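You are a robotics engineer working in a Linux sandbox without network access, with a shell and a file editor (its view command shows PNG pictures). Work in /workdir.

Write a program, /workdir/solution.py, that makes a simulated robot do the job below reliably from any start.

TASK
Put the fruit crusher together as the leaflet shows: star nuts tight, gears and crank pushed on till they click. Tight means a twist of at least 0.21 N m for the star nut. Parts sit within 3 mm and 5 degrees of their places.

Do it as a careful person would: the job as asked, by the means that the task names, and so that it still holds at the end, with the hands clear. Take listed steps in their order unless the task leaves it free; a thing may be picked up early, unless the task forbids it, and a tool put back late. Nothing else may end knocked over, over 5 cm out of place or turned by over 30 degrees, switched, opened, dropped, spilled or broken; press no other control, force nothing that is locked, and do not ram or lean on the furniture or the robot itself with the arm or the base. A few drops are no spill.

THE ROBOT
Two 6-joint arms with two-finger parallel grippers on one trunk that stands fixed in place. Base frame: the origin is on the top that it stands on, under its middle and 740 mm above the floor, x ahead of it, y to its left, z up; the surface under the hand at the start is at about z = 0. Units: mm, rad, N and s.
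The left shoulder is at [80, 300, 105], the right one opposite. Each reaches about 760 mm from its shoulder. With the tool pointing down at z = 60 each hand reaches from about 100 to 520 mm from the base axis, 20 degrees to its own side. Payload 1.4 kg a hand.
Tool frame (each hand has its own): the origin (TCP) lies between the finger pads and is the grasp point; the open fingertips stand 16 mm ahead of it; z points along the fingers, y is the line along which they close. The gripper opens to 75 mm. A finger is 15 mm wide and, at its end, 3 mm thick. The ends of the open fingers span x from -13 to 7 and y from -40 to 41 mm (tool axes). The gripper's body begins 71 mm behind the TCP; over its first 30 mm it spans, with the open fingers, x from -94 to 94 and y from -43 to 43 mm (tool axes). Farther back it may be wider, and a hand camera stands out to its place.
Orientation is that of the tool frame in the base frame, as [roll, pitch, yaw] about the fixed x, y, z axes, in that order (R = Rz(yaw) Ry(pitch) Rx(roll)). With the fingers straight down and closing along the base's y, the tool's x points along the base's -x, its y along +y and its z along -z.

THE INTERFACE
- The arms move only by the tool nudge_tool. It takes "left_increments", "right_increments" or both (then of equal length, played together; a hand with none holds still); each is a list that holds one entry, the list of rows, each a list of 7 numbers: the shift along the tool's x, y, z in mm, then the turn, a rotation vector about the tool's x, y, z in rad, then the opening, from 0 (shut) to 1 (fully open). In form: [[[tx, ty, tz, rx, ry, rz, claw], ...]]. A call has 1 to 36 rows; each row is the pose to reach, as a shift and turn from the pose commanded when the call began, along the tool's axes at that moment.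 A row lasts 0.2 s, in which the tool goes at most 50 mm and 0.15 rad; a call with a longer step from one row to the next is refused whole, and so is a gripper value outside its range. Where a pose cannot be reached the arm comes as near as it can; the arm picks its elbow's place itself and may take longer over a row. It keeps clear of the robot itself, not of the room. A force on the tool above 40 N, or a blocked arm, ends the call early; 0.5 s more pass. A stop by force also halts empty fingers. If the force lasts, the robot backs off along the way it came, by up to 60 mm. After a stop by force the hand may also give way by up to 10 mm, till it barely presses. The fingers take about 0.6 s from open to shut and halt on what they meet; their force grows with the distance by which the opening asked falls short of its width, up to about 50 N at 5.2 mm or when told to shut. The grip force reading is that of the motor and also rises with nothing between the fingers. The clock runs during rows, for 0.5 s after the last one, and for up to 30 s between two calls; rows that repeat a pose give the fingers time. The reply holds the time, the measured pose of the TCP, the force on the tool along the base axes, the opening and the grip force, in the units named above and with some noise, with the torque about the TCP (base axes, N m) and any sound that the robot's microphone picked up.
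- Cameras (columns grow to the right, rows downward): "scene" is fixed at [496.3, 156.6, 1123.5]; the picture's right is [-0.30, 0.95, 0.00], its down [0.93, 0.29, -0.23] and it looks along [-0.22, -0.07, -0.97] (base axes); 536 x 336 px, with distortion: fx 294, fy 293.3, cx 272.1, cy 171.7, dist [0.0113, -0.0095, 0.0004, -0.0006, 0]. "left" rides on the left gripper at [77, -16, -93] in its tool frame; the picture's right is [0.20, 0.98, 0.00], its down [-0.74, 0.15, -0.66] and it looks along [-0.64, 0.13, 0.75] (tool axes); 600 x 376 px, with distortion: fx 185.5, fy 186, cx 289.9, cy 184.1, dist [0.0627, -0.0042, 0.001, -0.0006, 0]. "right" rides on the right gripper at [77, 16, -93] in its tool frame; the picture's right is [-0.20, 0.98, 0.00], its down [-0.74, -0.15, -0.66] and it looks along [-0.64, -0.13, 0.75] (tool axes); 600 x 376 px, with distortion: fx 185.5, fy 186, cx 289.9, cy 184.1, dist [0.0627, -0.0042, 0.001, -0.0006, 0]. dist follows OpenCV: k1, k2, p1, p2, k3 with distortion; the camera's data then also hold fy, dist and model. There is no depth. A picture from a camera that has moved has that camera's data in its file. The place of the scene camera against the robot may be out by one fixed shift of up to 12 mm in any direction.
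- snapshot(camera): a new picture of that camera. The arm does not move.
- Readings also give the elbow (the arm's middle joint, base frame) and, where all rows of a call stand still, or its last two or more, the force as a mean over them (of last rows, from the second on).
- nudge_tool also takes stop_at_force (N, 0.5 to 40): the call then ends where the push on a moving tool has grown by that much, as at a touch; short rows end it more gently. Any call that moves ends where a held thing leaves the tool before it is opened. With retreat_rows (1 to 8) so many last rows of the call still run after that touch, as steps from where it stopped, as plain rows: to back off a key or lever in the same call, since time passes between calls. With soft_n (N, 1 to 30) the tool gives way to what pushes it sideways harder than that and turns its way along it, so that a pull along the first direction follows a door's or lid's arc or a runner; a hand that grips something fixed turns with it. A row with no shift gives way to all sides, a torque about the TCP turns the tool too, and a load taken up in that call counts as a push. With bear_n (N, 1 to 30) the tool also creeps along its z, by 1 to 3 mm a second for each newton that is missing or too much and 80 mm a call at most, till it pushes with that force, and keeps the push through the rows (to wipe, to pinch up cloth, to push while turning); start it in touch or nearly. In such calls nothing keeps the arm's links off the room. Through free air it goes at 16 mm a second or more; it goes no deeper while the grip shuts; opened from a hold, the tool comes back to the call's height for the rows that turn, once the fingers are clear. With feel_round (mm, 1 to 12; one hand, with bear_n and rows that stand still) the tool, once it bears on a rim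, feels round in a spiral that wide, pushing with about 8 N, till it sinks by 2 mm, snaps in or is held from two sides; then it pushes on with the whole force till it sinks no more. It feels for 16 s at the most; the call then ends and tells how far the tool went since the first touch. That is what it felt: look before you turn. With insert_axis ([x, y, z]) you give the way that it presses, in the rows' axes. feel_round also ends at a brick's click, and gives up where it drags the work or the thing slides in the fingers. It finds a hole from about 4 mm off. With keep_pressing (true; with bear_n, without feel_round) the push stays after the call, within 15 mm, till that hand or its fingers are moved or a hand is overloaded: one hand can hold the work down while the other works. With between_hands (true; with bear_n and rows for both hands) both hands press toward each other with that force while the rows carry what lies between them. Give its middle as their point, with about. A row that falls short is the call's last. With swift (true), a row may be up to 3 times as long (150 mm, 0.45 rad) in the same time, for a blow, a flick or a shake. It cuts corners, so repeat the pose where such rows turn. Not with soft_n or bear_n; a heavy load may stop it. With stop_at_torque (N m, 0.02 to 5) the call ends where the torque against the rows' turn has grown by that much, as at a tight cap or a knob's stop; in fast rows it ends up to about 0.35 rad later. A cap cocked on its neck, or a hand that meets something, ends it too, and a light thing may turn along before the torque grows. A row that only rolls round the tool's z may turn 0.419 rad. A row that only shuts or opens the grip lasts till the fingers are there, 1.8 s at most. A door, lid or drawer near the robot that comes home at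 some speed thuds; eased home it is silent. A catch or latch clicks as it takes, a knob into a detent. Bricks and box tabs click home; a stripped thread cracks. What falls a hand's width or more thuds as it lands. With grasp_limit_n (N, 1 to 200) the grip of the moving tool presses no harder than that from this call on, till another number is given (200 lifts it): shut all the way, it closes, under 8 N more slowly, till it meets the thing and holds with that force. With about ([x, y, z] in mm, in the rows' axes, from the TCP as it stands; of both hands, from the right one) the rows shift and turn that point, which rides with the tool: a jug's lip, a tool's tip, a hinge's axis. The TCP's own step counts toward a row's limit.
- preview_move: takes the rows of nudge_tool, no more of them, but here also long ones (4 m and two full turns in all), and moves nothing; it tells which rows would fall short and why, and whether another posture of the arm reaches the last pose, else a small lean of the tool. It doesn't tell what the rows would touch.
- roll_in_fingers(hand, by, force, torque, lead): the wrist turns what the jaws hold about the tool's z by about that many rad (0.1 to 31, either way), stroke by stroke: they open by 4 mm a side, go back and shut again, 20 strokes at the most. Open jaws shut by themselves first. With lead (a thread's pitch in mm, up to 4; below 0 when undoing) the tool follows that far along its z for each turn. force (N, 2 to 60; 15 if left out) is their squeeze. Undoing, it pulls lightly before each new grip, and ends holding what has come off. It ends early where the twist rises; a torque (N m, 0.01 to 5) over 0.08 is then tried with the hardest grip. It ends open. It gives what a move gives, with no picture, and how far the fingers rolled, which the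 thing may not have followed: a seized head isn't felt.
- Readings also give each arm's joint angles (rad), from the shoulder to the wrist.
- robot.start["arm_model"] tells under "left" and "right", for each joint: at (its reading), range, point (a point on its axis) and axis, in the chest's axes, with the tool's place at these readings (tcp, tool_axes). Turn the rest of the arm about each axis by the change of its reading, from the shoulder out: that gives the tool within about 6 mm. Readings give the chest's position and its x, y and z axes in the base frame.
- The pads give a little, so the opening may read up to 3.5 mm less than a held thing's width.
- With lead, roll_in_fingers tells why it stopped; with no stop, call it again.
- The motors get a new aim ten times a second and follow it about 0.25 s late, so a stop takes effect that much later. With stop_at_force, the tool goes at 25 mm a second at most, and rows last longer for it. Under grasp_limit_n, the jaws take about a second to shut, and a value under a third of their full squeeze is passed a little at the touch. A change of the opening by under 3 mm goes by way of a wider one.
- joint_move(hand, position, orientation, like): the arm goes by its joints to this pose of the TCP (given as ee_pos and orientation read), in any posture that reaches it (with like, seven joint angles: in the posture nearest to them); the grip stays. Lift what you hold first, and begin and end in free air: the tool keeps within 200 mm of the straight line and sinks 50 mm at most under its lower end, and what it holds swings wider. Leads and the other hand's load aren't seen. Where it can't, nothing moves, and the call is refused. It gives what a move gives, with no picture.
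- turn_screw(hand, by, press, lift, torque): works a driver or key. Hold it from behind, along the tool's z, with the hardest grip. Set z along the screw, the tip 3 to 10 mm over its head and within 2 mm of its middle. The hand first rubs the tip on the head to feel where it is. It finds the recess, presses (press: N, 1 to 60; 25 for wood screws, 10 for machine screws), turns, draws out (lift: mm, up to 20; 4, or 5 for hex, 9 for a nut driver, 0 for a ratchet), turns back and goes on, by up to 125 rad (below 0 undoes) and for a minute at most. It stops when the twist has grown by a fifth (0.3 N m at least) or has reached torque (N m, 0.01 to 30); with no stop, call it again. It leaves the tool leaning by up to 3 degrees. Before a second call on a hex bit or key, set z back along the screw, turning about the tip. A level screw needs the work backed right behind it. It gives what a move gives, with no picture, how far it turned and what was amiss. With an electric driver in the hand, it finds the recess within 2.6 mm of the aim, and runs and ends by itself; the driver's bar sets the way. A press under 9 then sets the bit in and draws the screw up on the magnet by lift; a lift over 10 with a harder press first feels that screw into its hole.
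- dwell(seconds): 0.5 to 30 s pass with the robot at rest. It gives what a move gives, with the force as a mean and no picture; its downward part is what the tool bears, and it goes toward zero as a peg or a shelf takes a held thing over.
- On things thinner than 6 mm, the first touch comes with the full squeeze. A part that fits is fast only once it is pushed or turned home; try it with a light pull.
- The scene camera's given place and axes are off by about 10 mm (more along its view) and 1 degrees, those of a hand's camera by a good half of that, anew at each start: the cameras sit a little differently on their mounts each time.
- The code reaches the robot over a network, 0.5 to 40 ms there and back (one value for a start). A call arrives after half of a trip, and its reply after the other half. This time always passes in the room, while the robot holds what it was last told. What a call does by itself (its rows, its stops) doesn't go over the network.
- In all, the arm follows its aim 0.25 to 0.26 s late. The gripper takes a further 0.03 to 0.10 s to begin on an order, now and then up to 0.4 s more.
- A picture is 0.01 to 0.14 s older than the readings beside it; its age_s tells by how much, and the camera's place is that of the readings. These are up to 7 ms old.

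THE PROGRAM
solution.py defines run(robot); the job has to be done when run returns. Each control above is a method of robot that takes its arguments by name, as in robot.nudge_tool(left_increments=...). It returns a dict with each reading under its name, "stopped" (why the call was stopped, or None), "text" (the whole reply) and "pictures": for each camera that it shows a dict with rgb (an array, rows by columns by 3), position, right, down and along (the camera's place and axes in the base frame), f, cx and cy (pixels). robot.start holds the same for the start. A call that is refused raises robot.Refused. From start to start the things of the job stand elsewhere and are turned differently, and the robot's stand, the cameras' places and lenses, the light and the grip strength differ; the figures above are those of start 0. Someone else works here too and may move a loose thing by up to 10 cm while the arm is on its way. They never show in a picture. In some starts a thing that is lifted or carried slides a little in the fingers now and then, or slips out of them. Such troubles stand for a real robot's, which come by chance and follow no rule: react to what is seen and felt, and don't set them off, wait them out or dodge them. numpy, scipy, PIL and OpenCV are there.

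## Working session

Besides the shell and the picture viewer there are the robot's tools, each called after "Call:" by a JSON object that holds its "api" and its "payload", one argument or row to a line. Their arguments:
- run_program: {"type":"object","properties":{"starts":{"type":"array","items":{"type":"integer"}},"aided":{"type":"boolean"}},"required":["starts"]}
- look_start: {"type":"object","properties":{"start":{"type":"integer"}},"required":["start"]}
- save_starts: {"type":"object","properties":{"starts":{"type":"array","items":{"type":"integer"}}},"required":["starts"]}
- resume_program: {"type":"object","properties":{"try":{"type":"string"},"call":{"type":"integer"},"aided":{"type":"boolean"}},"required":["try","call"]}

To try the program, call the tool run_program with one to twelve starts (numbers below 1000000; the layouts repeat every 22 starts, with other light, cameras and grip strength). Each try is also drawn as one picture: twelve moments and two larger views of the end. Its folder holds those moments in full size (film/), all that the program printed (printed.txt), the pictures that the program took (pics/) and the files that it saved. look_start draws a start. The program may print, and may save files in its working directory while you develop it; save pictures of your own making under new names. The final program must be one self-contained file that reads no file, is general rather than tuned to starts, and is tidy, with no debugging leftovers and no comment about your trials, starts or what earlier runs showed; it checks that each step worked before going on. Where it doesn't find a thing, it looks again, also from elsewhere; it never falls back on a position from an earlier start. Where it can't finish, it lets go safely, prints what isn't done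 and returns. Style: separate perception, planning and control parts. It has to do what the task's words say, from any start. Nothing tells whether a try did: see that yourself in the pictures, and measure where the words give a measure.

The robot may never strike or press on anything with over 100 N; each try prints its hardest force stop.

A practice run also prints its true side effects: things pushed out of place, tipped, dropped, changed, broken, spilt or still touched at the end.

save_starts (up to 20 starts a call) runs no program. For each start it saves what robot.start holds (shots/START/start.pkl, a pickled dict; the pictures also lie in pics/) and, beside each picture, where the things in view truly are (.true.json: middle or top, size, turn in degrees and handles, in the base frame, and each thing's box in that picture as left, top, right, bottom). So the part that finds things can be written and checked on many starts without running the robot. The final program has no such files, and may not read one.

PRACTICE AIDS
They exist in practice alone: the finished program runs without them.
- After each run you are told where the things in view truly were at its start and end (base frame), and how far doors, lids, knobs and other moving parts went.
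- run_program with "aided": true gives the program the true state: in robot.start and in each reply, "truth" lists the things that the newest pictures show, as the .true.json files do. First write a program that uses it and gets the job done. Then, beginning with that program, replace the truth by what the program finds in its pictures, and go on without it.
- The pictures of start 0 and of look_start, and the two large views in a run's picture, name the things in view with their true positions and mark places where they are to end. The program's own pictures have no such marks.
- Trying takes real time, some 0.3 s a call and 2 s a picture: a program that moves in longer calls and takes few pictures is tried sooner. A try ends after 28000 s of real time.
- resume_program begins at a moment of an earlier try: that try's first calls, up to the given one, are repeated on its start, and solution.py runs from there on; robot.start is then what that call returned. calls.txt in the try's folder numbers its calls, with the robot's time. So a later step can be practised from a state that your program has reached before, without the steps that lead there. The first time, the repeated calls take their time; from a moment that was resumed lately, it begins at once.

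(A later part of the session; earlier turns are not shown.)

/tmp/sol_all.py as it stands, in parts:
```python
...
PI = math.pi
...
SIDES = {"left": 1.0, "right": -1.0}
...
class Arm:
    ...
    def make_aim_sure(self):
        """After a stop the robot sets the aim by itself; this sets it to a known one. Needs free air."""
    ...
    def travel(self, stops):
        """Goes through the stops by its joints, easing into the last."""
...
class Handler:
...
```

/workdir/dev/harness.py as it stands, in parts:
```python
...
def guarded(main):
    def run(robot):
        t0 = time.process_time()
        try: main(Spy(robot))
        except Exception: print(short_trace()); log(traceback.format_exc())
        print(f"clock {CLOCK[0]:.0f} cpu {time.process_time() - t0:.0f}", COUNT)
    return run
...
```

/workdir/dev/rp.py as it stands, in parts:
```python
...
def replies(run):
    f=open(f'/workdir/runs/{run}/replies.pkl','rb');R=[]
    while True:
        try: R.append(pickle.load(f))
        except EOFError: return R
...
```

```bash
cd /workdir/src; cat n_handling.py o_mounting.py; cd ../dev; cat build.py harness.py x2.py mock.py
```

```text
# ======================================================================
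# Control II: looking, taking, carrying and putting down
# ======================================================================

class Handler:
    def __init__(self, robot):
        self.robot, self.world = robot, World()
        self.arms = {hand: Arm(robot, hand, self.read) for hand in self.world.hands}
        self.eyes, self.planner = Eyes(robot, self.world), Planner(self.world)

    def read(self, reply):
        for arm in self.arms.values():
            arm.read(reply)

    def go(self, hand, motors, gap=FULL_GAP):
        """Moves through free air; empty fingers open to the gap on the way."""
        arm = self.arms[hand]
        stops = Space(self.world, hand).route(hand.motors, motors, hand.gap if hand.held else gap, hand.held)
        if not hand.held:
            arm.opening = min(gap / FULL_GAP, 1.0)
        arm.travel(stops)

    def park(self, hand):
        if sweep(hand.motors, PARKED) > 60:
            self.go(hand, PARKED)

    def look(self, hand, *things):
        """Takes a picture and learns from it where the frame and the things are; returns those that were seen."""
        picture, seen = self.eyes.picture(hand), []
        for thing in (self.world.frame, *things):
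            sighting = self.eyes.sight(picture, thing)
            if sighting.score > GOOD_FIT and sighting.length > 40:
                self.eyes.accept(picture, thing, thing.shape, sighting, thing.kind.round)
                seen.append(thing)
        return seen

    def take(self, hop, part):
        """Grips the part and lifts it; returns the pose in which it is to be left."""
        hand, arm = hop.hand, self.arms[hop.hand]
        hold = inverse(part.pose) @ hop.source @ hop.grip.tool
        self.park(self.world.other(hand))
        self.go(hand, hand.motors_for(part.pose @ hold @ shift(z=-BACK_OFF)), hop.grip.width + 2 * hop.pick_play)
        if part not in self.look(hand, part):
            raise Setback(f"the {part.kind.name} is not where it was")
        arm.line(part.pose @ hold @ shift(z=-12))
        self.look(hand, part)
        arm.line(part.pose @ hold, 5)
        arm.settle(part.pose @ hold)
        arm.set_gap(0)
        if abs(hand.gap + 1.5 - hop.grip.width) > 4:
            raise Setback(f"the fingers closed to {hand.gap:.0f} mm on the {part.kind.name}")
        x, _, z, _, pitch, _ = to_twist(inverse(hand.tool.pose) @ part.pose @ hold)
        local = shift(x, 0, z) @ rot_y(pitch) @ inverse(hold)
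        to_part = adjoint(inverse(local))
        part.put(hand.tool, hand.tool.pose @ local, to_part @ spread((1.2, 0.4, 1.2), (1.2, 2.5, 1.2)) @ to_part.T)
        hand.held = part
        arm.line(moved(hand.tool.pose, LIFT * Z))
        if part not in self.look(hand, part):
            raise Setback(f"the {part.kind.name} is not in the hand")
        return hop.target @ hop.grip.tool @ inverse(hold)

    def let_go(self, hand, play, covariance):
        """Opens the fingers a little and draws them back."""
        part, arm = hand.held, self.arms[hand]
        part.put(None, part.pose, part.about_middle(part.pose, covariance))
        hand.held = None
        arm.set_gap(hand.gap + 2 + 2 * play)
        arm.line(hand.tool.pose @ shift(z=-BACK_OFF), 8)

    def set_down(self, hop, goal):
        """Leaves the part on the board, to take it up in another way."""
        hand, arm, part = hop.hand, self.arms[hop.hand], hop.hand.held
        self.go(hand, hand.motors_for(moved(goal, LIFT * Z) @ inverse(part.local)))
        if part not in self.look(hand, part):
            raise Setback(f"the {part.kind.name} is no longer in the hand")
        arm.line(moved(goal, 6 * Z) @ inverse(part.local), 8)
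        arm.line(moved(goal, -3 * Z) @ inverse(part.local), 3)
        arm.relax()
        landed = part.kind.at_rest(part.pose, BOARD_TOP)
        self.let_go(hand, hop.drop_play, spread(2, 3))
        part.put(None, landed, part.about_middle(landed, spread((3, 3, 0.5), (1.5, 1.5, 8))))
        if part not in self.look(hand, part):
            raise Setback(f"the {part.kind.name} did not stay where it was put")
# ======================================================================
# Control III: bringing a part onto its seat
# ======================================================================

class Fitting:
    """Lowers or pushes the part that a hand holds onto its seat."""

    BITE = 4.0

    def __init__(self, handler, hop, seat, goal):
        self.handler, self.seat, self.play, self.frame = handler, seat, hop.drop_play, handler.world.frame
        self.hand, self.arm, self.part = hop.hand, handler.arms[hop.hand], hop.hand.held
        self.goal = inverse(self.frame.pose) @ goal

    @property
    def outward(self):
        return self.frame.pose[:3, :3] @ self.seat.outward

    @property
    def out(self):
        """How far the part still has to go."""
        return (inverse(self.frame.pose) @ self.part.pose - self.seat.local)[:3, 3] @ self.seat.outward

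    def tool(self, out):
        """The tool's pose when the part is that far out of its seat."""
        spare = (self.goal - self.seat.local)[:3, 3] @ self.seat.outward
        return self.frame.pose @ moved(self.goal, (out - spare) * self.seat.outward) @ inverse(self.part.local)

    def look(self):
        if self.part not in self.handler.look(self.hand, self.part):
            raise Setback(f"the {self.seat.name} is no longer in the hand")

    def push(self, out, force, step):
        return self.arm.press(self.arm.straight(self.tool(out), step), -force * self.outward, self.part.local[:3, 3])

    def approach(self):
        self.handler.go(self.hand, self.hand.motors_for(self.tool(self.seat.travel + 20)))
        self.look()

    def align(self):
        self.arm.line(self.tool(self.seat.travel + HOVER), 6)
        self.look()
        self.arm.settle(self.tool(self.seat.travel + HOVER - 1), 0.8, 3, self.part.local[:3, 3], self.outward)

    def enter(self):
        """Gets the part past the rim of its seat, feeling round for the way in if need be."""
        for _ in range(3):
            self.align()
            self.push(self.seat.travel - 2 * self.BITE, 1, 2)
            if self.out > self.seat.travel - self.BITE:
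                axis = self.hand.tool.pose[:3, :3].T @ -self.outward
                self.arm.play([self.arm.aim] * 3, bear_n=5, feel_round=3, insert_axis=axis.tolist())
            if self.out < self.seat.travel - self.BITE:
                return
            self.arm.line(self.tool(self.seat.travel + 12), 4)
            self.look()
        raise Setback(f"the {self.seat.name} does not go in")

    def bring_home(self):
        spare = (self.goal - self.seat.local)[:3, 3] @ self.seat.outward
        self.push(spare - 2, 2 * (spare < 1), 5)
        self.arm.relax()

    def release(self):
        self.handler.let_go(self.hand, self.play, spread(1, 1))
        turns = self.frame.pose @ self.seat.local @ self.part.kind.symmetries
        seated = max(turns, key=lambda t: np.trace(t[:3, :3].T @ self.part.pose[:3, :3]))
        self.part.put(self.frame, seated, self.part.about_middle(seated, spread(1.2, 1.5)))
        self.handler.look(self.hand, self.part)

    def run(self):
        self.approach()
        self.enter()
        self.bring_home()
        self.release()


class DishFitting(Fitting):
    def enter(self):
        self.align()
        self.arm.line(self.tool(20), 12)
        self.look()
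# python dev/build.py [experiment.py]  -> solution.py
import glob,sys
s='\n\n'.join(open(f).read().strip('\n')+'\n' for f in sorted(glob.glob('/workdir/src/[a-y]_*.py')))
if len(sys.argv)>1: s+=open('/workdir/dev/harness.py').read()+open(sys.argv[1]).read()
open('/workdir/solution.py','w').write(s)


# ---------------------------------------------------------------- development harness
import pickle, time, traceback, os
np.set_printoptions(precision=1, suppress=True, linewidth=200)
LOGF = None
def log(*a):
    global LOGF
    if LOGF is None: LOGF = open('log.txt', 'w')
    print(f'{CLOCK[0]:6.1f}', *a, file=LOGF, flush=True)
CLOCK = [0.0]; COUNT = {'calls': 0, 'pics': 0}; TRUTH = [None]
class Spy:
    def __init__(s, robot): s.robot = robot; s.start = robot.start; s.Refused = robot.Refused; s.f = open('replies.pkl', 'wb'); pickle.dump(('start', {}, robot.start), s.f); s.last = robot.start
    def __getattr__(s, name):
        def call(**kw):
            r = getattr(s.robot, name)(**kw); COUNT['calls'] += 1
            if name == 'snapshot': COUNT['pics'] += 1; TRUTH[0] = r.get('truth')
            else: s.last = r
            CLOCK[0] = r.get('clock', CLOCK[0])
            keep = dict(r)
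            if 'pictures' in r: keep['pictures'] = {k: dict(p, rgb=cv2.imencode('.png', p['rgb'], [cv2.IMWRITE_PNG_COMPRESSION, 1])[1]) for k, p in r['pictures'].items()}
            pickle.dump((name, kw, keep), s.f); s.f.flush()
            odd = [l for l in r['text'].split('\n') if not l.startswith(('clock', 'left', 'right', 'chest', 'taken'))]
            if odd or r['stopped']: log(f"   #{COUNT['calls']} {name}:", r['stopped'], *odd)
            return r
        return call
def tw(a, b): return to_twist(inverse(a) @ b) * [1, 1, 1, 1 / DEG, 1 / DEG, 1 / DEG]
def overlay(picture, shape, placed, covers, name, text):
    c = Contour(picture, shape, placed, covers, 1200)
    mid = c.pixels.mean(0) if len(c.pixels) else picture.size / 2
    half = int(np.clip(1.25 * np.abs(c.pixels - mid).max() if len(c.pixels) else 200, 30, 200)); sc = 160 / half
    M = np.array([[sc, 0, 160 - sc * mid[0]], [0, sc, 160 - sc * mid[1]]])
    im = cv2.warpAffine(((picture.image / 255).clip(0, 1) ** .65 * 255).astype(np.uint8)[:, :, ::-1].copy(), M, (320, 320), flags=cv2.INTER_CUBIC)
    for p in c.pixels @ M[:, :2].T + M[:, 2]: cv2.circle(im, (int(p[0] + .5), int(p[1] + .5)), 0, (255, 255, 0), -1)
    cv2.putText(im, text, (3, 14), 0, .45, (0, 255, 255), 1); os.makedirs('ov', exist_ok=True); cv2.imwrite(f'ov/{name}.jpg', im)
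_sight = Eyes.sight
def sight(self, picture, thing, *a, **k):
    exp = inverse(picture.pose) @ thing.pose; s = _sight(self, picture, thing, *a, **k)
    if s.length > 0:
        n = thing.kind.name.split()[-1]; m = shift(*thing.shape.middle); d = picture.pose @ s.placed @ m; e = picture.pose @ exp @ m
        log(f"   p{COUNT['pics']} {n} e{s.edges:.2f} t{s.tint:.2f} sh{s.share:.2f} len{s.length:.0f} d", d[:3, 3] - e[:3, 3], rotation_vector(d @ inverse(e)) / DEG)
        overlay(picture, thing.shape, s.placed, self.covers(picture, thing), f"{COUNT['pics']:03d}_{n}", f"p{COUNT['pics']} {n} {s.edges:.2f} {s.tint:.2f}")
    return s
Eyes.sight = sight
KN = {'pulp dish': DISH, 'bearing': BEARING, 'long-shafted roller': WHITE_ROLLER, 'short-shafted roller': BLACK_ROLLER, 'hopper': HOPPER, 'star nut': NUT, 'white gear': WHITE_GEAR, 'black gear': BLACK_GEAR, 'crank': CRANK}
def pose_from_truth(t):
    n = t['name']; k = KN[n]; c = t['centre']; yaw = t['yaw'] * DEG; tilt = t['tilt']; R = rot_z(yaw)
    if 'roller' in n: R = R @ rot_x(-PI / 2)
    elif n in ('pulp dish', 'hopper'): R = R @ rot_z(-PI / 2)
    elif n == 'crank': R = R @ (rot_y(14 * DEG) if tilt < 45 else rot_x(PI / 2))
    elif n == 'bearing' and tilt > 45: R = R @ (rot_y(PI / 2) if t['foot_top_z'][1] - t['foot_top_z'][0] < 21 else rot_x(PI / 2))
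    elif n == 'star nut': R = R @ rot_x(tilt * DEG) @ rot_z(.19)
    elif 'gear' in n: R = rot_y(tilt * DEG * (1 if c[0] > 330 else -1)) @ R
    return moved(R, np.array(c) - apply(R, k.shape.middle))
def truth_near(thing):
    c = [t for t in TRUTH[0] or [] if KN.get(t['name']) is thing.kind]
    if not c: return None
    t = min(c, key=lambda t: norm(t['centre'] - thing.middle)); f = [x['centre'] for x in TRUTH[0] if x['name'] == 'crusher frame']
    return (np.array(t['centre']) - (f[0] if f else 0) + ([0, 0, 58] if f else 0), t['yaw'], t['tilt'])
def aided_start(H, truth):
    W = H.world; tr = {t['name']: t for t in truth}; F = tr['crusher frame']['centre']
    W.board.put(None, shift(*tr['crusher board']['centre'][:2], 12), spread((2, 2, .01), (.01, .01, .2))); W.frame.put(None, shift(F[0], F[1], 12), spread((.3, .3, .05), (.03, .03, .1)))
    parts = []
    for t in truth:
        if t['name'] in KN:
            p = W.add(KN[t['name']]); T = pose_from_truth(t); flat = t['tilt'] in (0, 90, 180)
            p.put(None, T, p.about_middle(T, spread((1.5, 1.5, .3 if flat else 1.5), (.3, .3, 3) if flat else 4))); parts.append(p)
    for hand in W.hands:
        H.park(W.other(hand)); pic = H.eyes.picture(hand); log('fingers', H.eyes.find_own_fingers(hand, pic).score)
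        for toward in ((-.3, hand.side, 1.2), (-1, .2 * hand.side, 1.5), (.2, .5 * hand.side, 1.5)):
            q = view_for(Space(W, hand), apply(W.frame.pose, (0, 0, 70)), (200, 260), toward=toward, through=W.frame)
            H.go(hand, q); H.look(hand)
    return parts
def short_trace():
    import sys; t, e, tb = sys.exc_info(); return ' > '.join(f'{f.name}:{f.lineno}' for f in traceback.extract_tb(tb)[1:]) + f' {t.__name__} {e}'
def guarded(main):
    def run(robot):
        t0 = time.process_time()
        try: main(Spy(robot))
        except Exception: print(short_trace()); log(traceback.format_exc())
        print(f"clock {CLOCK[0]:.0f} cpu {time.process_time() - t0:.0f}", COUNT)
    return run
# ---- checkpoints for resume_program
def _statics():
    S = {}
    for n, v in list(globals().items()):
        if isinstance(v, (type, Kind, Shape)): S[n] = v
        if isinstance(v, Kind):
            S[n + '.shape'] = v.shape
            for i, g in enumerate(v.grips): S[f'{n}.g{i}'] = g
    return S
def save_state(name, robot, obj):
    ids = {id(v): n for n, v in _statics().items()}; ids[id(robot)] = 'robot'
    class P(pickle.Pickler):
        def persistent_id(s, o): return ids.get(id(o))
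    with open(f'state_{name}.pkl', 'wb') as f: P(f).dump(obj)
    log('STATE', name, 'call', COUNT['calls'])
def load_state(path, robot):
    S = _statics(); S['robot'] = robot
    class U(pickle.Unpickler):
        def persistent_load(s, n): return S[n]
    return U(open(path, 'rb')).load()
def traced(cls, names, say):
    for n in names:
        def make(f, n):
            def g(self, *a, **k):
                r = f(self, *a, **k); log(f' {n}', *[x for x in a if isinstance(x, (int, float))], *say(self)); return r
            return g
        if n in vars(cls): setattr(cls, n, make(vars(cls)[n], n))
def fit_say(F):
    r = F.handler.robot.last; n = F.hand.name
    return (inverse(F.frame.pose) @ F.part.pose)[:3, 3] - F.seat.local[:3, 3], rotation_vector(inverse(F.frame.pose) @ F.part.pose @ inverse(F.goal)) / DEG, 'F', np.array(r[n + '_wrist_force']), 'gap', F.hand.gap, truth_near(F.part)
for c in (Fitting, DishFitting): traced(c, 'look push align enter bring_home release'.split(), fit_say)
def fill(H, seat, parts):
    W = H.world
    for k in range(5):
        hops = []
        for p in parts:
            if p.kind is seat.kind:
                try: hops.append((H.planner.next_hop(p, seat), p))
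                except Setback as e: log(e)
                if hops and hops[-1][0].cost < 7: break
        hop, part = min(hops, key=lambda h: h[0].cost)
        log('==', seat.name, hop.hand.name, part.middle, 'grip', hop.grip.tool[:3, 2], hop.grip.tool[:3, 3], 'final', hop.final, round(hop.cost, 1))
        goal = H.take(hop, part); log('gap', hop.hand.gap, 'inhand', tw(inverse(hop.grip.tool), part.local), truth_near(part))
        if hop.final:
            parts.remove(part); seat.part = part
            (DishFitting if seat.kind is DISH else Fitting)(H, hop, seat, goal).run(); return
        H.set_down(hop, goal); log('set down', part.middle, truth_near(part))
def main(robot):
    H = Handler(robot); W = H.world; parts = aided_start(H, robot.start['truth']); seats = leaflet()
    for i, seat in enumerate(seats[:8]):
        fill(H, seat, parts); save_state(i, robot, (H, parts, seats))
    for h in W.hands: H.park(h)
    save_state('end', robot, (H, parts, seats))
run = guarded(main)
# crash test: perfect arms, perception bypassed.  python dev/mock.py 13
import sys,pickle,json,os,numpy as np
G={'__name__':'sol'};sys.modules['sol']=type(sys)('sol');G=sys.modules['sol'].__dict__
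exec(compile(open('/workdir/solution.py').read(),'/workdir/solution.py','exec'),G);globals().update({k:v for k,v in G.items() if not k.startswith('__')})
WORLD=[None];_init=World.__init__
def init(s): _init(s);WORLD[0]=s
World.__init__=init
G['fit_shape']=lambda picture,shape,expected,*a,**k: Sighting(expected,np.diag([10,10,10,1e4,1e4,1e4.__float__()]),np.zeros(6),.8,.8,.8,200.)
G['overlay']=lambda *a:None
class Mock:
    class Refused(Exception): pass
    def __init__(s,n):
        s.start=pickle.load(open(f'/workdir/shots/{n}/start.pkl','rb'));s.start['truth']=json.load(open(f'/workdir/shots/{n}/pics/000_scene.true.json'))['things']
        s.C={h:pose(Rotation.from_euler('xyz',s.start[h+'_orientation']).as_matrix(),s.start[h+'_ee_pos']) for h in SIDES};s.t=0;s.q={h:backward(SIDES[h],s.C[h]) for h in SIDES};s.gap={h:75. for h in SIDES};s.op={h:1. for h in SIDES}
    def read(s):
        r={k:v for k,v in s.start.items() if k!='pictures'};r.update(stopped=None,text='clock',clock=s.t)
        for h in SIDES:
            r[h+'_ee_pos']=forward(SIDES[h],s.q[h])[:3,3].tolist();r[h+'_joint angles']=np.insert(s.q[h],2,0).tolist();r[h+'_finger_gap']=s.gap[h]
        return r
    def joint_move(s,hand,position,orientation): s.C[hand]=pose(Rotation.from_euler('xyz',orientation).as_matrix(),position);s.t+=1;return s.read()
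    def dwell(s,seconds): s.t+=seconds;return s.read()
    def snapshot(s,camera): return {'pictures':{camera:s.start['pictures'][camera]},'text':'taken','stopped':None}
    def nudge_tool(s,**kw):
        for h in SIDES:
            if h+'_increments' not in kw: continue
            rows=kw[h+'_increments'][0];assert len(rows)<=36;P=np.eye(4)
            for r in rows:
                D=from_twist(np.array(r[:6]));d,a=difference(P,D);assert d<=50 and a<=.15 and 0<=r[6]<=1,'step';P=D
                q=backward(SIDES[h],s.C[h]@D);assert ((q>JOINT_LOW)&(q<JOINT_HIGH)).all(),('reach',q)
                s.q[h]=np.clip(s.q[h],q-OWN_DROOP-FRICTION_LAG,q-OWN_DROOP+FRICTION_LAG)
            s.C[h]=s.C[h]@P;s.t+=.2*len(rows)+.5
            if r[6]>0: s.gap[h]=75*r[6]
            elif s.op[h]>0:
                hand=[x for x in WORLD[0].hands if x.name==h][0];T=hand.tool.pose
                c=[(difference(T,t.pose@S@g.tool),g.width) for t in WORLD[0].things if t.known and t.kind.grips and norm(t.middle-T[:3,3])<130 for S in t.kind.symmetries for g in t.kind.grips]
                s.gap[h]=max(min(c,key=lambda x:x[0][0]+50*x[0][1])[1]-1.5,0) if c else 0
            s.op[h]=r[6]
        return s.read()
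os.makedirs('/tmp/mock',exist_ok=True);os.chdir('/tmp/mock')
for n in sys.argv[1:]: G['run'](Mock(int(n)))
```

```bash
cd /workdir; ls runs shots/0 shots/0/pics; cat dev/t4.py dev/t6.py dev/cache.py dev/t7.py dev/t8.py dev/replay.py dev/rp.py dev/load.py dev/ed.py dev/ov.py dev/p2.py dev/worlds.py dev/n1.py
```

```text
runs:
002_start1
003_start0
004_start0
005_start12
006_start12
006_start13
006_start17
007_start12
007_start13
007_start17
008_start12
008_start13
008_start17
008_start34
008_start35
008_start39
009_start12
009_start13
009_start5
009_start8
010_start10
010_start12
010_start13
010_start5
010_start7
010_start8

shots/0:
pics
start.pkl

shots/0/pics:
000_left.json
000_left.png
000_left.true.json
000_right.json
000_right.png
000_right.true.json
000_scene.json
000_scene.png
000_scene.true.json
# frame and board from the scene picture
from rp import *
from worlds import truth_of
class Rb:
    def __init__(s,st): s.start=st
    def snapshot(s,camera): return s.start
ims=[]
for s in range(20):
    st=pickle.load(open(f'/workdir/shots/{s}/start.pkl','rb'));t0=time.process_time();H=Handler(Rb(st));W=H.world;F=Finder(H.eyes)
    pic=H.eyes.overview();tr={t['name']:t for t in truth_of(s)}
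    spot,area=F.patches(pic,('green',),70,3000)[0];f=F.best_fit(pic,Evidence(pic,np.zeros(2),pic.size),FRAME,spot)
    if not f: print(s,'none',spot,area);continue
    F.place(pic,W.frame,f);e=W.frame.pose[:3,3]-tr['crusher frame']['centre']
    W.board.put(None,shift(330,W.frame.middle[1],12),spread((20,20,.01),(.01,.01,2)));H.eyes.gauge_light(pic);b=H.eyes.sight(pic,W.board);H.eyes.accept(pic,W.board,BOARD.shape,b)
    print(s,f"{b.edges:.2f} {b.tint:.2f}",np.round((W.board.pose[:3,3]-tr["crusher board"]["centre"]-e)[:2]),end=" | ")
from replay import *
from worlds import KN,pose_from_truth
def err(th,truth):
    c=[t for t in truth if t['name'] in KN];t=min(c,key=lambda t:norm(t['centre']-th.middle));T=pose_from_truth(t)
    a=min(difference(pose(T[:3,:3]),pose((th.pose@S)[:3,:3]))[1] for S in th.kind.symmetries)/DEG
    return KN[t['name']] is th.kind,norm(t['centre']-th.middle),a,t['name']
LOG=[];_bf=Finder.best_fit
def bf(s,pic,ev,kind,spot):
    f=_bf(s,pic,ev,kind,spot);LOG.append((kind.name,spot,f));return f
Finder.best_fit=bf
if __name__=='__main__':
  for run in sys.argv[1:]:
    parts=None;truth=replies(run)[0][2]['truth'];ims=[]
    for i,H,hand,pic,tr in pictures(run,21):
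        W=H.world;F=Finder(H.eyes)
        if parts is None: parts=[W.add(s.kind) for s in leaflet()]
        for p in parts: p.known=False
        LOG.clear();t0=time.process_time();cov=W.belief.covariance.copy();F.scan(pic);o=''
        for p in parts:
            if p.known:
                ok,d,a,n=err(p,truth);f=min((f for k,s,f in LOG if f and k==p.kind.name),key=lambda f:norm(apply(pic.pose@f.sighting.placed,p.shape.middle)-p.middle)).sighting
                o+=f" | {p.kind.name[:1]+p.kind.name.split()[-1][:4]} {f.edges:.2f},{f.tint:.2f} {d:.0f}mm {a:.0f}d"+('' if ok and d<8 else ' WRONG '+n)
        print(run[4:],i,f'{time.process_time()-t0:.1f}s',o)
        ims.append(draw(pic,[(p.shape,p.pose,p.kind.name) for p in parts if p.known],1.1))
        for p in parts: p.known=False
    montage(ims,2,f'/workdir/out/d_{run}.png')
from worlds import *
class Cam:
    def __init__(s,p): s.pose=p
def cached(name='pics1'):
    for d in pickle.load(open(f'/workdir/out/{name}.pkl','rb')):
        p=Picture.__new__(Picture);p.image=d['image'].astype(np.float32);p.size=np.array([600,376]);p.focal=d['focal'];p.centre=d['centre'];p.distortion=d['dist'];p.camera=Cam(d['pose']);p.board_colour=d['colour']
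        p.covers=[(f,d['tool']@shift(y=s*d['gap']/2)) for f,s in zip(FINGERS,SIGNS)]+[(PALM,d['tool'])];yield d,p
# cache pictures with poses + truth
from replay import *
from worlds import KN,pose_from_truth
D=[]
for run in sorted(os.listdir('/workdir/runs')):
    if run[:3] not in('009','010'): continue
    for i,H,hand,pic,tr in pictures(run):
        D.append(dict(run=run,i=i,image=pic.image.clip(0,255).round().astype(np.uint8),pose=pic.pose,focal=pic.focal,centre=pic.centre,dist=pic.distortion,colour=pic.board_colour,truth=tr,gap=hand.gap,tool=inverse(hand.camera.pose)@hand.tool.pose,board=H.world.board.pose,frame=H.world.frame.pose))
pickle.dump(D,open('/workdir/out/pics1.pkl','wb'));print(len(D))
from cache import *
out={}
for d,p in cached():
    back=inverse(p.pose);cov=p.covers+[(FRAME.shape,back@d['frame'])]
    for t in d['truth'] or []:
        k=KN.get(t['name'])
        if k not in(WHITE_GEAR,BLACK_GEAR,NUT): continue
        v=p.pose[:3,3]-t['centre'];T=pose_from_truth(t)
        if norm(v)>380 or v[2]/norm(v)<.55: continue
        s=fit_shape(p,k.shape,back@T,about_middle(k.shape,T,spread(3,(3,3,10))),cov,np.random.default_rng(0))
        if s.share<.9 or s.edges<.5: continue
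        pts=apply(s.placed,k.shape.middle+.75*(k.shape.skin(3)-k.shape.middle)*[1,1,.9]);px=p.project(pts);c=p.colours(px[None])[0];L=np.log((c+4)/(p.board_colour+4))
        m=px.mean(0);crop=cv2.resize(cv2.getRectSubPix(p.image,(48,48),tuple(m.tolist())),(96,96),interpolation=cv2.INTER_CUBIC).clip(0,255)[:,:,::-1].astype(np.uint8).copy()
        q=np.percentile(L[:,1],[15,50,85]);cv2.putText(crop,f'{q[0]:.1f} {q[1]:.1f}',(2,10),0,.35,(0,255,255),1);cv2.putText(crop,f'{s.edges:.2f} {s.tint:.2f}',(2,92),0,.35,(0,255,255),1)
        out.setdefault(k.name,[]).append((q[1],q,np.median(L[:,2]-L[:,0]),crop))
ims=[]
for n,v in out.items():
    v.sort(key=lambda x:x[0]*(1 if 'white' in n else -1));print(n,len(v),np.percentile([x[1] for x in v],[0,10,50,90,100],axis=0).T,np.percentile([x[2] for x in v],[0,50,100]))
    ims+=[x[3] for x in v[:13]]+[np.zeros((96,96,3),np.uint8)]*max(13-len(v),0)
montage(ims,13,'/workdir/out/a.png')
# replays a run's readings and pictures through the belief (frame only); yields (index, H, hand, picture, truth)
from rp import *
class Rb:
    def __init__(s,st): s.start=st;s.next=None
    def snapshot(s,camera): return s.next
def pictures(run,until=1e9,fingers=True):
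    R=replies(run);st=R[0][2];rb=Rb(st);H=Handler(rb);W=H.world;tr={t['name']:t for t in st['truth']};F=tr['crusher frame']['centre']
    W.board.put(None,shift(*tr['crusher board']['centre'][:2],12),spread((2,2,.01),(.01,.01,.2)));W.frame.put(None,shift(F[0],F[1],12),spread((.3,.3,.05),(.03,.03,.1)));done=set()
    for i,(n,kw,r) in enumerate(R[1:],1):
        if i>until: return
        if n!='snapshot':
            for h,a in H.arms.items():
                d=motor_angles(r,h)-h.motors;a.direction=np.where(np.abs(d)>.002,np.sign(d),a.direction)
            H.read(r);continue
        k,p=shot(r)
        if k=='scene': continue
        rb.next={'pictures':{k:p}};hand=W.hands[k=='right'];pic=H.eyes.picture(hand)
        if k not in done: done.add(k);H.eyes.find_own_fingers(hand,pic);continue
        s=H.eyes.sight(pic,W.frame)
        if s.score>GOOD_FIT and s.length>40: H.eyes.accept(pic,W.frame,FRAME.shape,s)
        yield i,H,hand,pic,r.get('truth')
def draw(pic,items,sc=1.):
    im=cv2.resize(gam(pic.image.clip(0,255)[:,:,::-1],.7),None,fx=sc,fy=sc,interpolation=cv2.INTER_CUBIC)
    for shape,placed,text in items:
        c=Contour(pic,shape,inverse(pic.pose)@placed,pic.covers,600)
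        for p in (c.pixels+.5)*sc: cv2.circle(im,(int(p[0]),int(p[1])),0,(255,255,0),-1)
        if text and len(c.pixels): cv2.putText(im,text,tuple(((c.pixels.min(0)-[0,3])*sc).astype(int).tolist()),0,.4,(0,255,255),1)
    return im
# replies of a run:  from rp import *;  R=replies('010_start8')
from load import *
def replies(run):
    f=open(f'/workdir/runs/{run}/replies.pkl','rb');R=[]
    while True:
        try: R.append(pickle.load(f))
        except EOFError: return R
def shot(r):
    k,p=list(r['pictures'].items())[0];p=dict(p)
    if p['rgb'].ndim<3: p['rgb']=cv2.imdecode(p['rgb'],1)
    return k,p
def show(R,a,b):
    for i in range(a,min(b,len(R))):
        n,kw,r=R[i]
        if n=='snapshot': print(i,'pic',kw['camera']);continue
        h=kw.get('hand') or [k for k in kw if 'incr' in k][0].split('_')[0]
        print(i,n[:5],h[0],len(kw.get(h+'_increments',[[]])[0]),r['clock'],np.array(r[h+'_ee_pos']),np.array(r[h+'_joint angles'])[[0,1,3,4,5,6]],'F',r[h+'_wrist_force'],r[h+'_ft_torque'],r[h+'_finger_gap'],r['stopped'] or '')
if __name__=='__main__': show(replies(sys.argv[1]),int(sys.argv[2]),int(sys.argv[3]))
import glob,sys,pickle,time,json,os
_src=''.join(open(f).read() for f in sorted(glob.glob('/workdir/src/[a-y]_*.py')))
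open('/tmp/sol_all.py','w').write(_src)
exec(compile(_src,'/tmp/sol_all.py','exec'))
sys.path.insert(0,'/workdir/dev')
from mont import montage,gam
np.set_printoptions(precision=2,suppress=True,linewidth=200)
def sub(f,a,b):
    f='/workdir/'+f;s=open(f).read();assert s.count(a)==1,(f,s.count(a),a);open(f,'w').write(s.replace(a,b))
def cut(f,a,b,new):
    f='/workdir/'+f;s=open(f).read();assert s.count(a)==1,(f,s.count(a),a);i=s.index(a);j=s.index(b,i) if b else len(s);open(f,'w').write(s[:i]+new+s[j:])
# python dev/ov.py cols run:pattern ...   montage of overlays
import sys,glob,cv2
from mont import montage
fs=[]
for a in sys.argv[2:]:
    r,p=a.split(':')
    for q in p.split(','): fs+=sorted(glob.glob(f'/workdir/runs/{r}/ov/{q}*.jpg'))
print(len(fs));montage([cv2.imread(f) for f in fs[:24]],int(sys.argv[1]))
from worlds import *
def explain(st,label):
    n=0;res={}
    for a,v,g in zip(*np.nonzero(np.isfinite(st.costs))):
        sp=st.spaces[a];tool=st.tools[v,g];w=st.kind.grips[g].width
        b=sp.hand.motors_for(np.array([tool@shift(z=-k) for k in (0,12,35)]));c=sp.hand.motors_for(np.array([moved(tool,st.way_out*k) for k in (.3,.6,1)]))
        room=joint_room(np.vstack([b,c])).min()
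        if room<.03: continue
        be,ab=sp.clearance(b,w+2*(7 if st.taking else 3),fine=True);ca=sp.clearance(c,w,fine=True)[0]
        res[a,v,g]=(min(be.min(),ab.min(),ca.min()),be,ab,ca,angle_between(tool[:3,2],-Z)/DEG)
    print(label,'guess ok',np.isfinite(st.costs).sum(),'room ok',len(res),'clear',sum(r[0]>.5 for r in res.values()),'grips',sorted({(int(k[0]),int(k[2])) for k,r in res.items() if r[0]>.5})[:30])
    for k,r in sorted(res.items(),key=lambda kv:-kv[1][0])[:3]: print('   ',list(map(int,k)),*r[1:])
s=int(sys.argv[1]);W,parts=world_of(truth_of(s));P=Planner(W)
for i,seat in enumerate(leaflet()):
    c=[p for p in parts if p.kind is seat.kind]
    if not c: continue
    part=c[0];parts.remove(part)
    if str(i) in sys.argv[2:]:
        sp=[Space(W,h,[part],False) for h in W.hands];print(i,seat.name,part.middle)
        explain(Station(sp,part.kind,part.pose@part.kind.symmetries,taking=True),'take');explain(P.seat_station(sp,seat),'seat')
    part.put(None,W.frame.pose@seat.local,spread(1,1))
# worlds from truth files, for planner tests
from load import *
KN={'pulp dish':DISH,'bearing':BEARING,'long-shafted roller':WHITE_ROLLER,'short-shafted roller':BLACK_ROLLER,'hopper':HOPPER,'star nut':NUT,'white gear':WHITE_GEAR,'black gear':BLACK_GEAR,'crank':CRANK}
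def pose_from_truth(t,rng=np.random.default_rng(0)):
    n=t['name'];k=KN[n];c=t['centre'];yaw=t['yaw']*DEG;tilt=t['tilt']
    R=rot_z(yaw)
    if 'roller' in n: R=R@rot_x(-PI/2)
    elif n in('pulp dish','hopper'): R=R@rot_z(-PI/2)
    elif n=='crank': R=R@(rot_y(14*DEG) if tilt<45 else rot_x(PI/2))
    elif n=='bearing' and tilt>45: R=R@(rot_y(PI/2) if t['foot_top_z'][1]-t['foot_top_z'][0]<21 else rot_x(PI/2))
    elif n=='star nut': R=R@rot_x(tilt*DEG)
    elif 'gear' in n: R=rot_y(tilt*DEG*(1 if c[0]>330 else -1))@R
    return moved(R,np.array(c)-apply(R,k.shape.middle))
def world_of(truth,start=None):
    W=World();tr={t['name']:t for t in truth};Fy=tr['crusher frame']['centre'][1]
    W.board.put(None,shift(330,Fy+10,12),spread(1,.1));W.frame.put(None,shift(290,Fy,12),spread(1,.1));parts=[]
    for t in truth:
        if t['name'] in KN:
            p=W.add(KN[t['name']]);p.put(None,pose_from_truth(t),spread(1,1));parts.append(p)
    for h in W.hands: h.read(np.array([-.5,-.3,1.6,1.3,1.57,0]),np.zeros(6));h.foot.parent.local=shift(z=105)
    return W,parts
def truth_of(s): return json.load(open(f'/workdir/shots/{s}/pics/000_scene.true.json'))['things']
from worlds import *
for Fy in (-40,10,60,110):
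    W=World();W.board.put(None,shift(330,Fy+10,12),spread(1,.1));W.frame.put(None,shift(290,Fy,12),spread(1,.1))
    for h in W.hands: h.read(np.array([-.5,-.3,1.6,1.3,1.57,0]),np.zeros(6));h.foot.parent.local=shift(z=105)
    S=leaflet()
    for s in S[:8]: W.add(s.kind).put(None,W.frame.pose@s.local,spread(1,1))
    for s in S[8:10]:
        print('Fy',Fy,'stud',s.local[0,3])
        for h in W.hands:
            sp=Space(W,h,other_arm=False);o=h.name+': '
            for depth in (8,12):
              for lean in (0,8,15,22,30):
                yaws=np.arange(-180,180,5)*DEG;ok=np.ones(len(yaws),bool)
                for z in (0,8):
                    # pad point (1,0,16-depth/2) at nut height 23-depth/2
                    g=shift(z=23-depth/2+z)@rot_y(PI-lean*DEG)@shift(2,0,-(16-depth/2))
                    T=W.frame.pose@s.local@rot_z(yaws)@g;q=h.motors_for(T);ok&=joint_room(q)>.04
                    if ok.any(): ok[ok]=sp.clearance(q[ok],27.5+9,fine=True)[0]>2.0
                runs=[];k=0
                d=np.r_[ok,ok];best=(0,0)
                for i in range(len(ok)):
                    n=0
                    while n<len(ok) and d[i+n]: n+=1
                    best=max(best,(n,i))
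                o+=f'd{depth}l{lean}:{best[0]*5}@{best[1]*5-180} ' if best[0] else ''
            print('  ',o)
```

Call:
{"api": "look_start", "payload": {
  "start": 6
}}

```text
clock: 0.0
left_ee_pos: [397.3, 295.2, 124.4]
left_orientation: [-3.135, -0.017, -3.14]
left_wrist_force: [0.8, -1.5, -0.1]
left_ft_torque: [-0.02, -0.03, -0.02]
left_finger_gap: 75.0
left_grip_force: 0.0
left_joint angles: [0.009, 0.447, 0.0, 1.281, 1.431, 1.564, 0.012]
left_elbow: [194.1, 299.1, 343.0]
right_ee_pos: [398.7, -295.1, 112.0]
right_orientation: [3.135, -0.011, 3.14]
right_wrist_force: [-0.3, -0.4, 0.1]
right_ft_torque: [0.0, -0.02, -0.02]
right_finger_gap: 75.0
right_grip_force: 0.1
right_joint angles: [0.009, 0.442, 0.0, 1.335, 1.374, 1.564, 0.012]
right_elbow: [193.1, -298.9, 343.9]
chest position: [0.2, 0.0, 105.0]
chest axes: [[1.0, 0.0, 0.0], [0.0, 1.0, 0.0], [0.0, 0.0, 1.0]]
pictures: runs/011_start6/pics/000_scene.png, runs/011_start6/pics/000_right.png, runs/011_start6/pics/000_left.png
```

View /workdir/runs/011_start6/pics/000_scene.png

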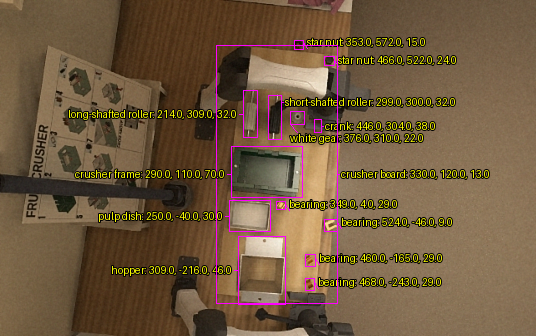

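```bash
cd /workdir; python -c "
import json
for s in (6,):
  for t in json.load(open(f'shots/{s}/pics/000_scene.true.json'))['things']: print({k:v for k,v in t.items() if k not in ('box',)})
"; ls runs/011_start6 runs/011_start6/pics
```

```text
{'name': 'pulp dish', 'centre': [250.0, -40.0, 30.0], 'size': [92.0, 130.0, 36.0], 'yaw': 90.0, 'tilt': 0, 'foot_top_z': [12.0, 48.0]}
{'name': 'bearing', 'centre': [460.0, -165.0, 29.0], 'size': [17.0, 26.0, 34.0], 'yaw': -142.0, 'tilt': 0, 'foot_top_z': [12.0, 46.0]}
{'name': 'bearing', 'centre': [349.0, 4.0, 29.0], 'size': [17.0, 26.0, 34.0], 'yaw': 62.0, 'tilt': 0, 'foot_top_z': [12.0, 46.0]}
{'name': 'bearing', 'centre': [524.0, -46.0, 9.0], 'size': [17.0, 26.0, 34.0], 'yaw': 134.0, 'tilt': 90, 'foot_top_z': [0.0, 17.0]}
{'name': 'bearing', 'centre': [468.0, -243.0, 29.0], 'size': [17.0, 26.0, 34.0], 'yaw': 32.0, 'tilt': 0, 'foot_top_z': [12.0, 46.0]}
{'name': 'long-shafted roller', 'centre': [214.0, 309.0, 32.0], 'size': [40.0, 40.0, 174.0], 'yaw': 0.0, 'tilt': 90, 'foot_top_z': [11.0, 53.0]}
{'name': 'short-shafted roller', 'centre': [299.0, 300.0, 32.0], 'size': [40.0, 40.0, 155.0], 'yaw': 0.0, 'tilt': 90, 'foot_top_z': [11.0, 53.0]}
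{'name': 'hopper', 'centre': [309.0, -216.0, 46.0], 'size': [138.0, 214.0, 68.0], 'yaw': 2.0, 'tilt': 0, 'foot_top_z': [12.0, 80.0]}
{'name': 'white gear', 'centre': [376.0, 310.0, 22.0], 'size': [42.0, 42.0, 20.0], 'yaw': 115.0, 'tilt': 0, 'foot_top_z': [12.0, 32.0]}
{'name': 'crank', 'centre': [446.0, 304.0, 38.0], 'size': [78.0, 22.0, 62.0], 'yaw': -83.0, 'tilt': 14, 'foot_top_z': [-2.0, 78.0]}
{'name': 'star nut', 'centre': [466.0, 522.0, 24.0], 'size': [30.0, 30.0, 23.0], 'yaw': -78.0, 'tilt': 0, 'foot_top_z': [12.0, 35.0]}
{'name': 'star nut', 'centre': [353.0, 572.0, 15.0], 'size': [30.0, 30.0, 23.0], 'yaw': 21.0, 'tilt': 94, 'foot_top_z': [-3.0, 33.0]}
{'name': 'crusher board', 'centre': [330.0, 120.0, 13.0], 'size': [860.0, 330.0, 26.0], 'yaw': 90.0, 'tilt': 0, 'foot_top_z': [0.0, 26.0]}
{'name': 'crusher frame', 'centre': [290.0, 110.0, 70.0], 'size': [150.0, 216.0, 116.0], 'yaw': 90.0, 'tilt': 0, 'foot_top_z': [12.0, 128.0]}
runs/011_start6:
pics

runs/011_start6/pics:
000_left.json
000_left.png
000_right.json
000_right.png
000_scene.json
000_scene.png
```

```bash
cd /workdir/dev; export OMP_NUM_THREADS=1 OPENBLAS_NUM_THREADS=1; for r in 010_start10 010_start12 010_start13 010_start5 010_start7 010_start8; do echo $r; tail -n 3 ../runs/$r/printed.txt; done; python - <<'E'
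from rp import *
for run in ['010_start10','010_start12','010_start13','010_start5','010_start7','010_start8','009_start12','009_start13','009_start5','009_start8']:
    R=replies(run)
    for i,(n,kw,r) in enumerate(R):
        if n=='snapshot': continue
        for h in SIDES:
            q=np.array(r[h+'_joint angles'])[[0,1,3,4,5,6]]
            if q[3]>1.42 and (kw.get('hand')==h or h+'_increments' in kw): print(run,i,h,q,r[h+'_ee_pos'],r[h+'_wrist_force'],r[h+'_ft_torque'])
E
```

```text
010_start10
main:1985 > fill:1977 > take:1729 Setback the pulp dish is not where it was
clock 36 cpu 2 {'calls': 21, 'pics': 9}
010_start12
main:1985 > fill:1977 > take:1729 Setback the pulp dish is not where it was
clock 38 cpu 2 {'calls': 21, 'pics': 9}
010_start13
main:1985 > fill:1977 > take:1729 Setback the white roller is not where it was
clock 268 cpu 19 {'calls': 172, 'pics': 50}
010_start5
main:1985 > fill:1980 > run:1842 > approach:1808 > g:1959 > look:1801 Setback the pulp dish is no longer in the hand
clock 51 cpu 3 {'calls': 31, 'pics': 12}
010_start7
main:1985 > fill:1977 > take:1729 Setback the pulp dish is not where it was
clock 37 cpu 2 {'calls': 21, 'pics': 9}
010_start8
main:1985 > fill:1977 > take:1736 Setback the fingers closed to 1 mm on the bearing
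clock 205 cpu 17 {'calls': 136, 'pics': 40}
010_start10 1 right [0.01 0.46 1.28 1.44 1.56 0.01] [394.8, -294.6, 120.7] [-0.6, 0.1, 0.6] [0.02, -0.03, 0.01]
010_start12 1 right [0.01 0.46 1.29 1.43 1.56 0.01] [397.8, -295.3, 119.7] [0.6, 0.0, -0.5] [-0.02, 0.02, -0.01]
010_start13 4 left [0.01 0.45 1.26 1.45 1.56 0.01] [396.5, 294.7, 128.2] [-0.2, -0.9, 1.0] [-0.01, -0.01, 0.01]
010_start5 1 right [0.01 0.46 1.25 1.45 1.56 0.01] [398.1, -294.9, 126.8] [-0.1, -0.3, -0.4] [0.01, 0.01, -0.03]
010_start5 4 left [0.01 0.45 1.29 1.43 1.56 0.01] [395.9, 295.0, 124.3] [-0.3, 0.5, -0.3] [-0.02, 0.02, 0.0]
010_start7 1 right [0.01 0.45 1.29 1.42 1.56 0.01] [398.2, -295.3, 122.6] [0.1, 0.1, -0.4] [0.0, -0.02, 0.02]
010_start8 1 right [0.01 0.46 1.25 1.45 1.56 0.01] [398.2, -295.4, 126.1] [-0.4, 0.8, -0.4] [0.02, -0.03, -0.02]
010_start8 127 left [0.4  0.94 0.76 1.43 1.17 1.16] [451.9, 24.8, 75.1] [0.6, 0.2, 0.0] [-0.2, -0.42, -0.01]
009_start12 1 right [0.01 0.46 1.29 1.43 1.56 0.01] [397.8, -295.3, 119.7] [0.6, 0.0, -0.5] [-0.02, 0.02, -0.01]
009_start12 28 right [ 0.84  0.47  0.93  1.45  1.46 -0.78] [344.4, -3.6, 199.9] [-2.7, -4.9, -5.0] [-0.02, 0.02, 0.03]
009_start12 54 right [1.03 0.6  0.87 1.42 1.89 0.94] [303.7, 70.4, 166.0] [-1.5, -7.1, -2.2] [-0.02, -0.03, 0.01]
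009_start13 4 left [0.01 0.45 1.26 1.45 1.56 0.01] [396.5, 294.7, 128.2] [-0.2, -0.9, 1.0] [-0.01, -0.01, 0.01]
009_start5 1 right [0.01 0.46 1.25 1.45 1.56 0.01] [398.1, -294.9, 126.8] [-0.1, -0.3, -0.4] [0.01, 0.01, -0.03]
009_start5 4 left [0.01 0.45 1.29 1.43 1.56 0.01] [395.9, 295.0, 124.3] [-0.3, 0.5, -0.3] [-0.02, 0.02, 0.0]
009_start8 1 right [0.01 0.46 1.25 1.45 1.56 0.01] [398.2, -295.4, 126.1] [-0.4, 0.8, -0.4] [0.02, -0.03, -0.02]
```

```bash
cd /workdir; export OMP_NUM_THREADS=1 OPENBLAS_NUM_THREADS=1; cat > dev/x3.py <<'E'
def main(robot):
    H = Handler(robot); W = H.world
    np.set_printoptions(precision=3)
    for hand in W.hands:
        arm = H.arms[hand]; arm.make_aim_sure()
        base = np.array([-.1, .1, 1.0, 1.3, PI/2, 0])
        for q5, q6 in ((PI/2, 0), (1.17, 1.16), (1.17, -1.16), (1.97, 1.16), (1.97, -1.16), (PI/2, 1.95), (PI/2, -1.95), (.7, 0), (2.44, 0), (.7, 1.2), (2.44, -1.2), (.7, -1.2), (2.44, 1.2))[:13 if hand.side > 0 else 3]:
            q = base.copy(); q[4:] = q5, q6
            try:
                arm.travel([q]); q = q.copy(); q[3] = 1.52; arm.travel([q])
            except Setback as e: print(e)
            r = robot.last; print(hand.name, q[3:], hand.motors[3:], (hand.motors - q)[:3], r[hand.name + '_ft_torque'])
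run = guarded(main)
E
python dev/build.py dev/x3.py
```

```text
(no output)
```

Call:
{"api": "run_program", "payload": {
  "starts": [8],
  "aided": true
}}

```text
start 8: the program ran to its end; ended at 112 s after 42 calls; force stops 0; side effects: none; picture: runs/012_start8/film.png
truly, at the start (base frame, mm): pulp dish middle [250.0, -140.0, 30.0], turned 90.0 degrees; bearing middle [511.0, -234.0, 17.0], turned -153.0 degrees; bearing middle [432.0, 34.0, 29.0], turned -42.0 degrees; bearing middle [525.0, -306.0, 17.0], turned -5.0 degrees; bearing middle [473.0, -315.0, 29.0], turned 145.0 degrees; long-shafted roller middle [214.0, 209.0, 32.0], turned 0.0 degrees; short-shafted roller middle [299.0, 200.0, 32.0], turned 0.0 degrees; hopper middle [265.0, -321.0, 46.0], turned 76.0 degrees; white gear middle [420.0, 245.0, 22.0], turned -125.0 degrees; black gear middle [492.0, 275.0, 22.0], turned -64.0 degrees; crank middle [405.0, 322.0, 38.0], turned -9.0 degrees; star nut middle [295.0, 401.0, 24.0], turned -44.0 degrees; star nut middle [205.0, 430.0, 24.0], turned -154.0 degrees; crusher board middle [330.0, 20.0, 13.0], turned 90.0 degrees; crusher frame middle [290.0, 10.0, 70.0], turned 90.0 degrees; pink straining cloth middle [399.0, 729.0, 13.0], its own corners [[316.0, 848.0, 1.0], [301.0, 629.0, 2.0], [470.0, 603.0, 2.0], [475.0, 837.0, 1.0]], 37% lying open
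truly, at the end (base frame, mm): pulp dish middle [250.0, -140.0, 30.0], turned 90.0 degrees; bearing middle [511.0, -234.0, 17.0], turned -153.0 degrees; bearing middle [432.0, 34.0, 29.0], turned -42.0 degrees; bearing middle [525.0, -306.0, 17.0], turned -5.0 degrees; bearing middle [473.0, -315.0, 29.0], turned 145.0 degrees; long-shafted roller middle [214.0, 209.0, 32.0], turned 0.0 degrees; short-shafted roller middle [299.0, 200.0, 32.0], turned 0.0 degrees; hopper middle [265.0, -321.0, 46.0], turned 76.0 degrees; white gear middle [420.0, 245.0, 22.0], turned -125.0 degrees; black gear middle [492.0, 275.0, 22.0], turned -64.0 degrees; crank middle [405.0, 322.0, 38.0], turned -9.0 degrees; star nut middle [295.0, 401.0, 24.0], turned -44.0 degrees; star nut middle [205.0, 430.0, 24.0], turned -154.0 degrees; crusher frame middle [290.0, 10.0, 70.0], turned 90.0 degrees; pink straining cloth middle [399.0, 729.0, 13.0], its own corners [[316.0, 848.0, 1.0], [301.0, 629.0, 2.0], [470.0, 603.0, 2.0], [475.0, 837.0, 1.0]], 37% lying open
left [1.52  1.571 0.   ] [1.504 1.566 0.002] [-0.001  0.006 -0.003] [0.02, -0.14, 0.0]
left [1.52 1.17 1.16] [1.501 1.168 1.166] [0.001 0.001 0.003] [0.09, -0.16, 0.06]
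left [ 1.52  1.17 -1.16] [ 1.503  1.168 -1.159] [ 0.001 -0.009  0.016] [0.0, -0.1, 0.08]
left [1.52 1.97 1.16] [1.511 1.972 1.169] [ 0.002 -0.006  0.004] [-0.03, -0.08, -0.01]
left [ 1.52  1.97 -1.16] [ 1.511  1.967 -1.164] [-0.002 -0.01   0.009] [0.01, -0.07, 0.07]
left [1.52  1.571 1.95 ] [1.506 1.576 1.955] [ 0.004 -0.004  0.004] [0.0, -0.19, -0.04]
left [ 1.52   1.571 -1.95 ] [ 1.506  1.574 -1.948] [-0.001 -0.005  0.007] [-0.04, -0.16, 0.06]
left [1.52 0.7  0.  ] [1.494 0.702 0.   ] [ 0.002 -0.002  0.002] [0.06, -0.18, 0.07]
left [1.52 2.44 0.  ] [1.518 2.442 0.009] [-0.001  0.008 -0.003] [0.05, -0.11, -0.05]
left [1.52 0.7  1.2 ] [1.492 0.696 1.203] [-0.001  0.01   0.007] [0.08, -0.31, 0.02]
left [ 1.52  2.44 -1.2 ] [ 1.517  2.438 -1.206] [-0.003  0.003  0.011] [-0.02, -0.06, -0.01]
left [ 1.52  0.7  -1.2 ] [ 1.492  0.698 -1.199] [-0.003 -0.001  0.023] [0.04, -0.09, 0.02]
left [1.52 2.44 1.2 ] [1.52  2.44  1.206] [ 0.004 -0.006  0.004] [-0.06, 0.01, 0.03]
right [1.52  1.571 0.   ] [ 1.513  1.564 -0.002] [-0.005  0.005 -0.002] [-0.05, -0.03, -0.04]
right [1.52 1.17 1.16] [1.522 1.166 1.162] [0.002 0.004 0.012] [-0.05, -0.07, -0.04]
right [ 1.52  1.17 -1.16] [ 1.513  1.169 -1.161] [0.    0.006 0.004] [-0.02, -0.05, -0.03]
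clock 112 cpu 0 {'calls': 42, 'pics': 0}
```

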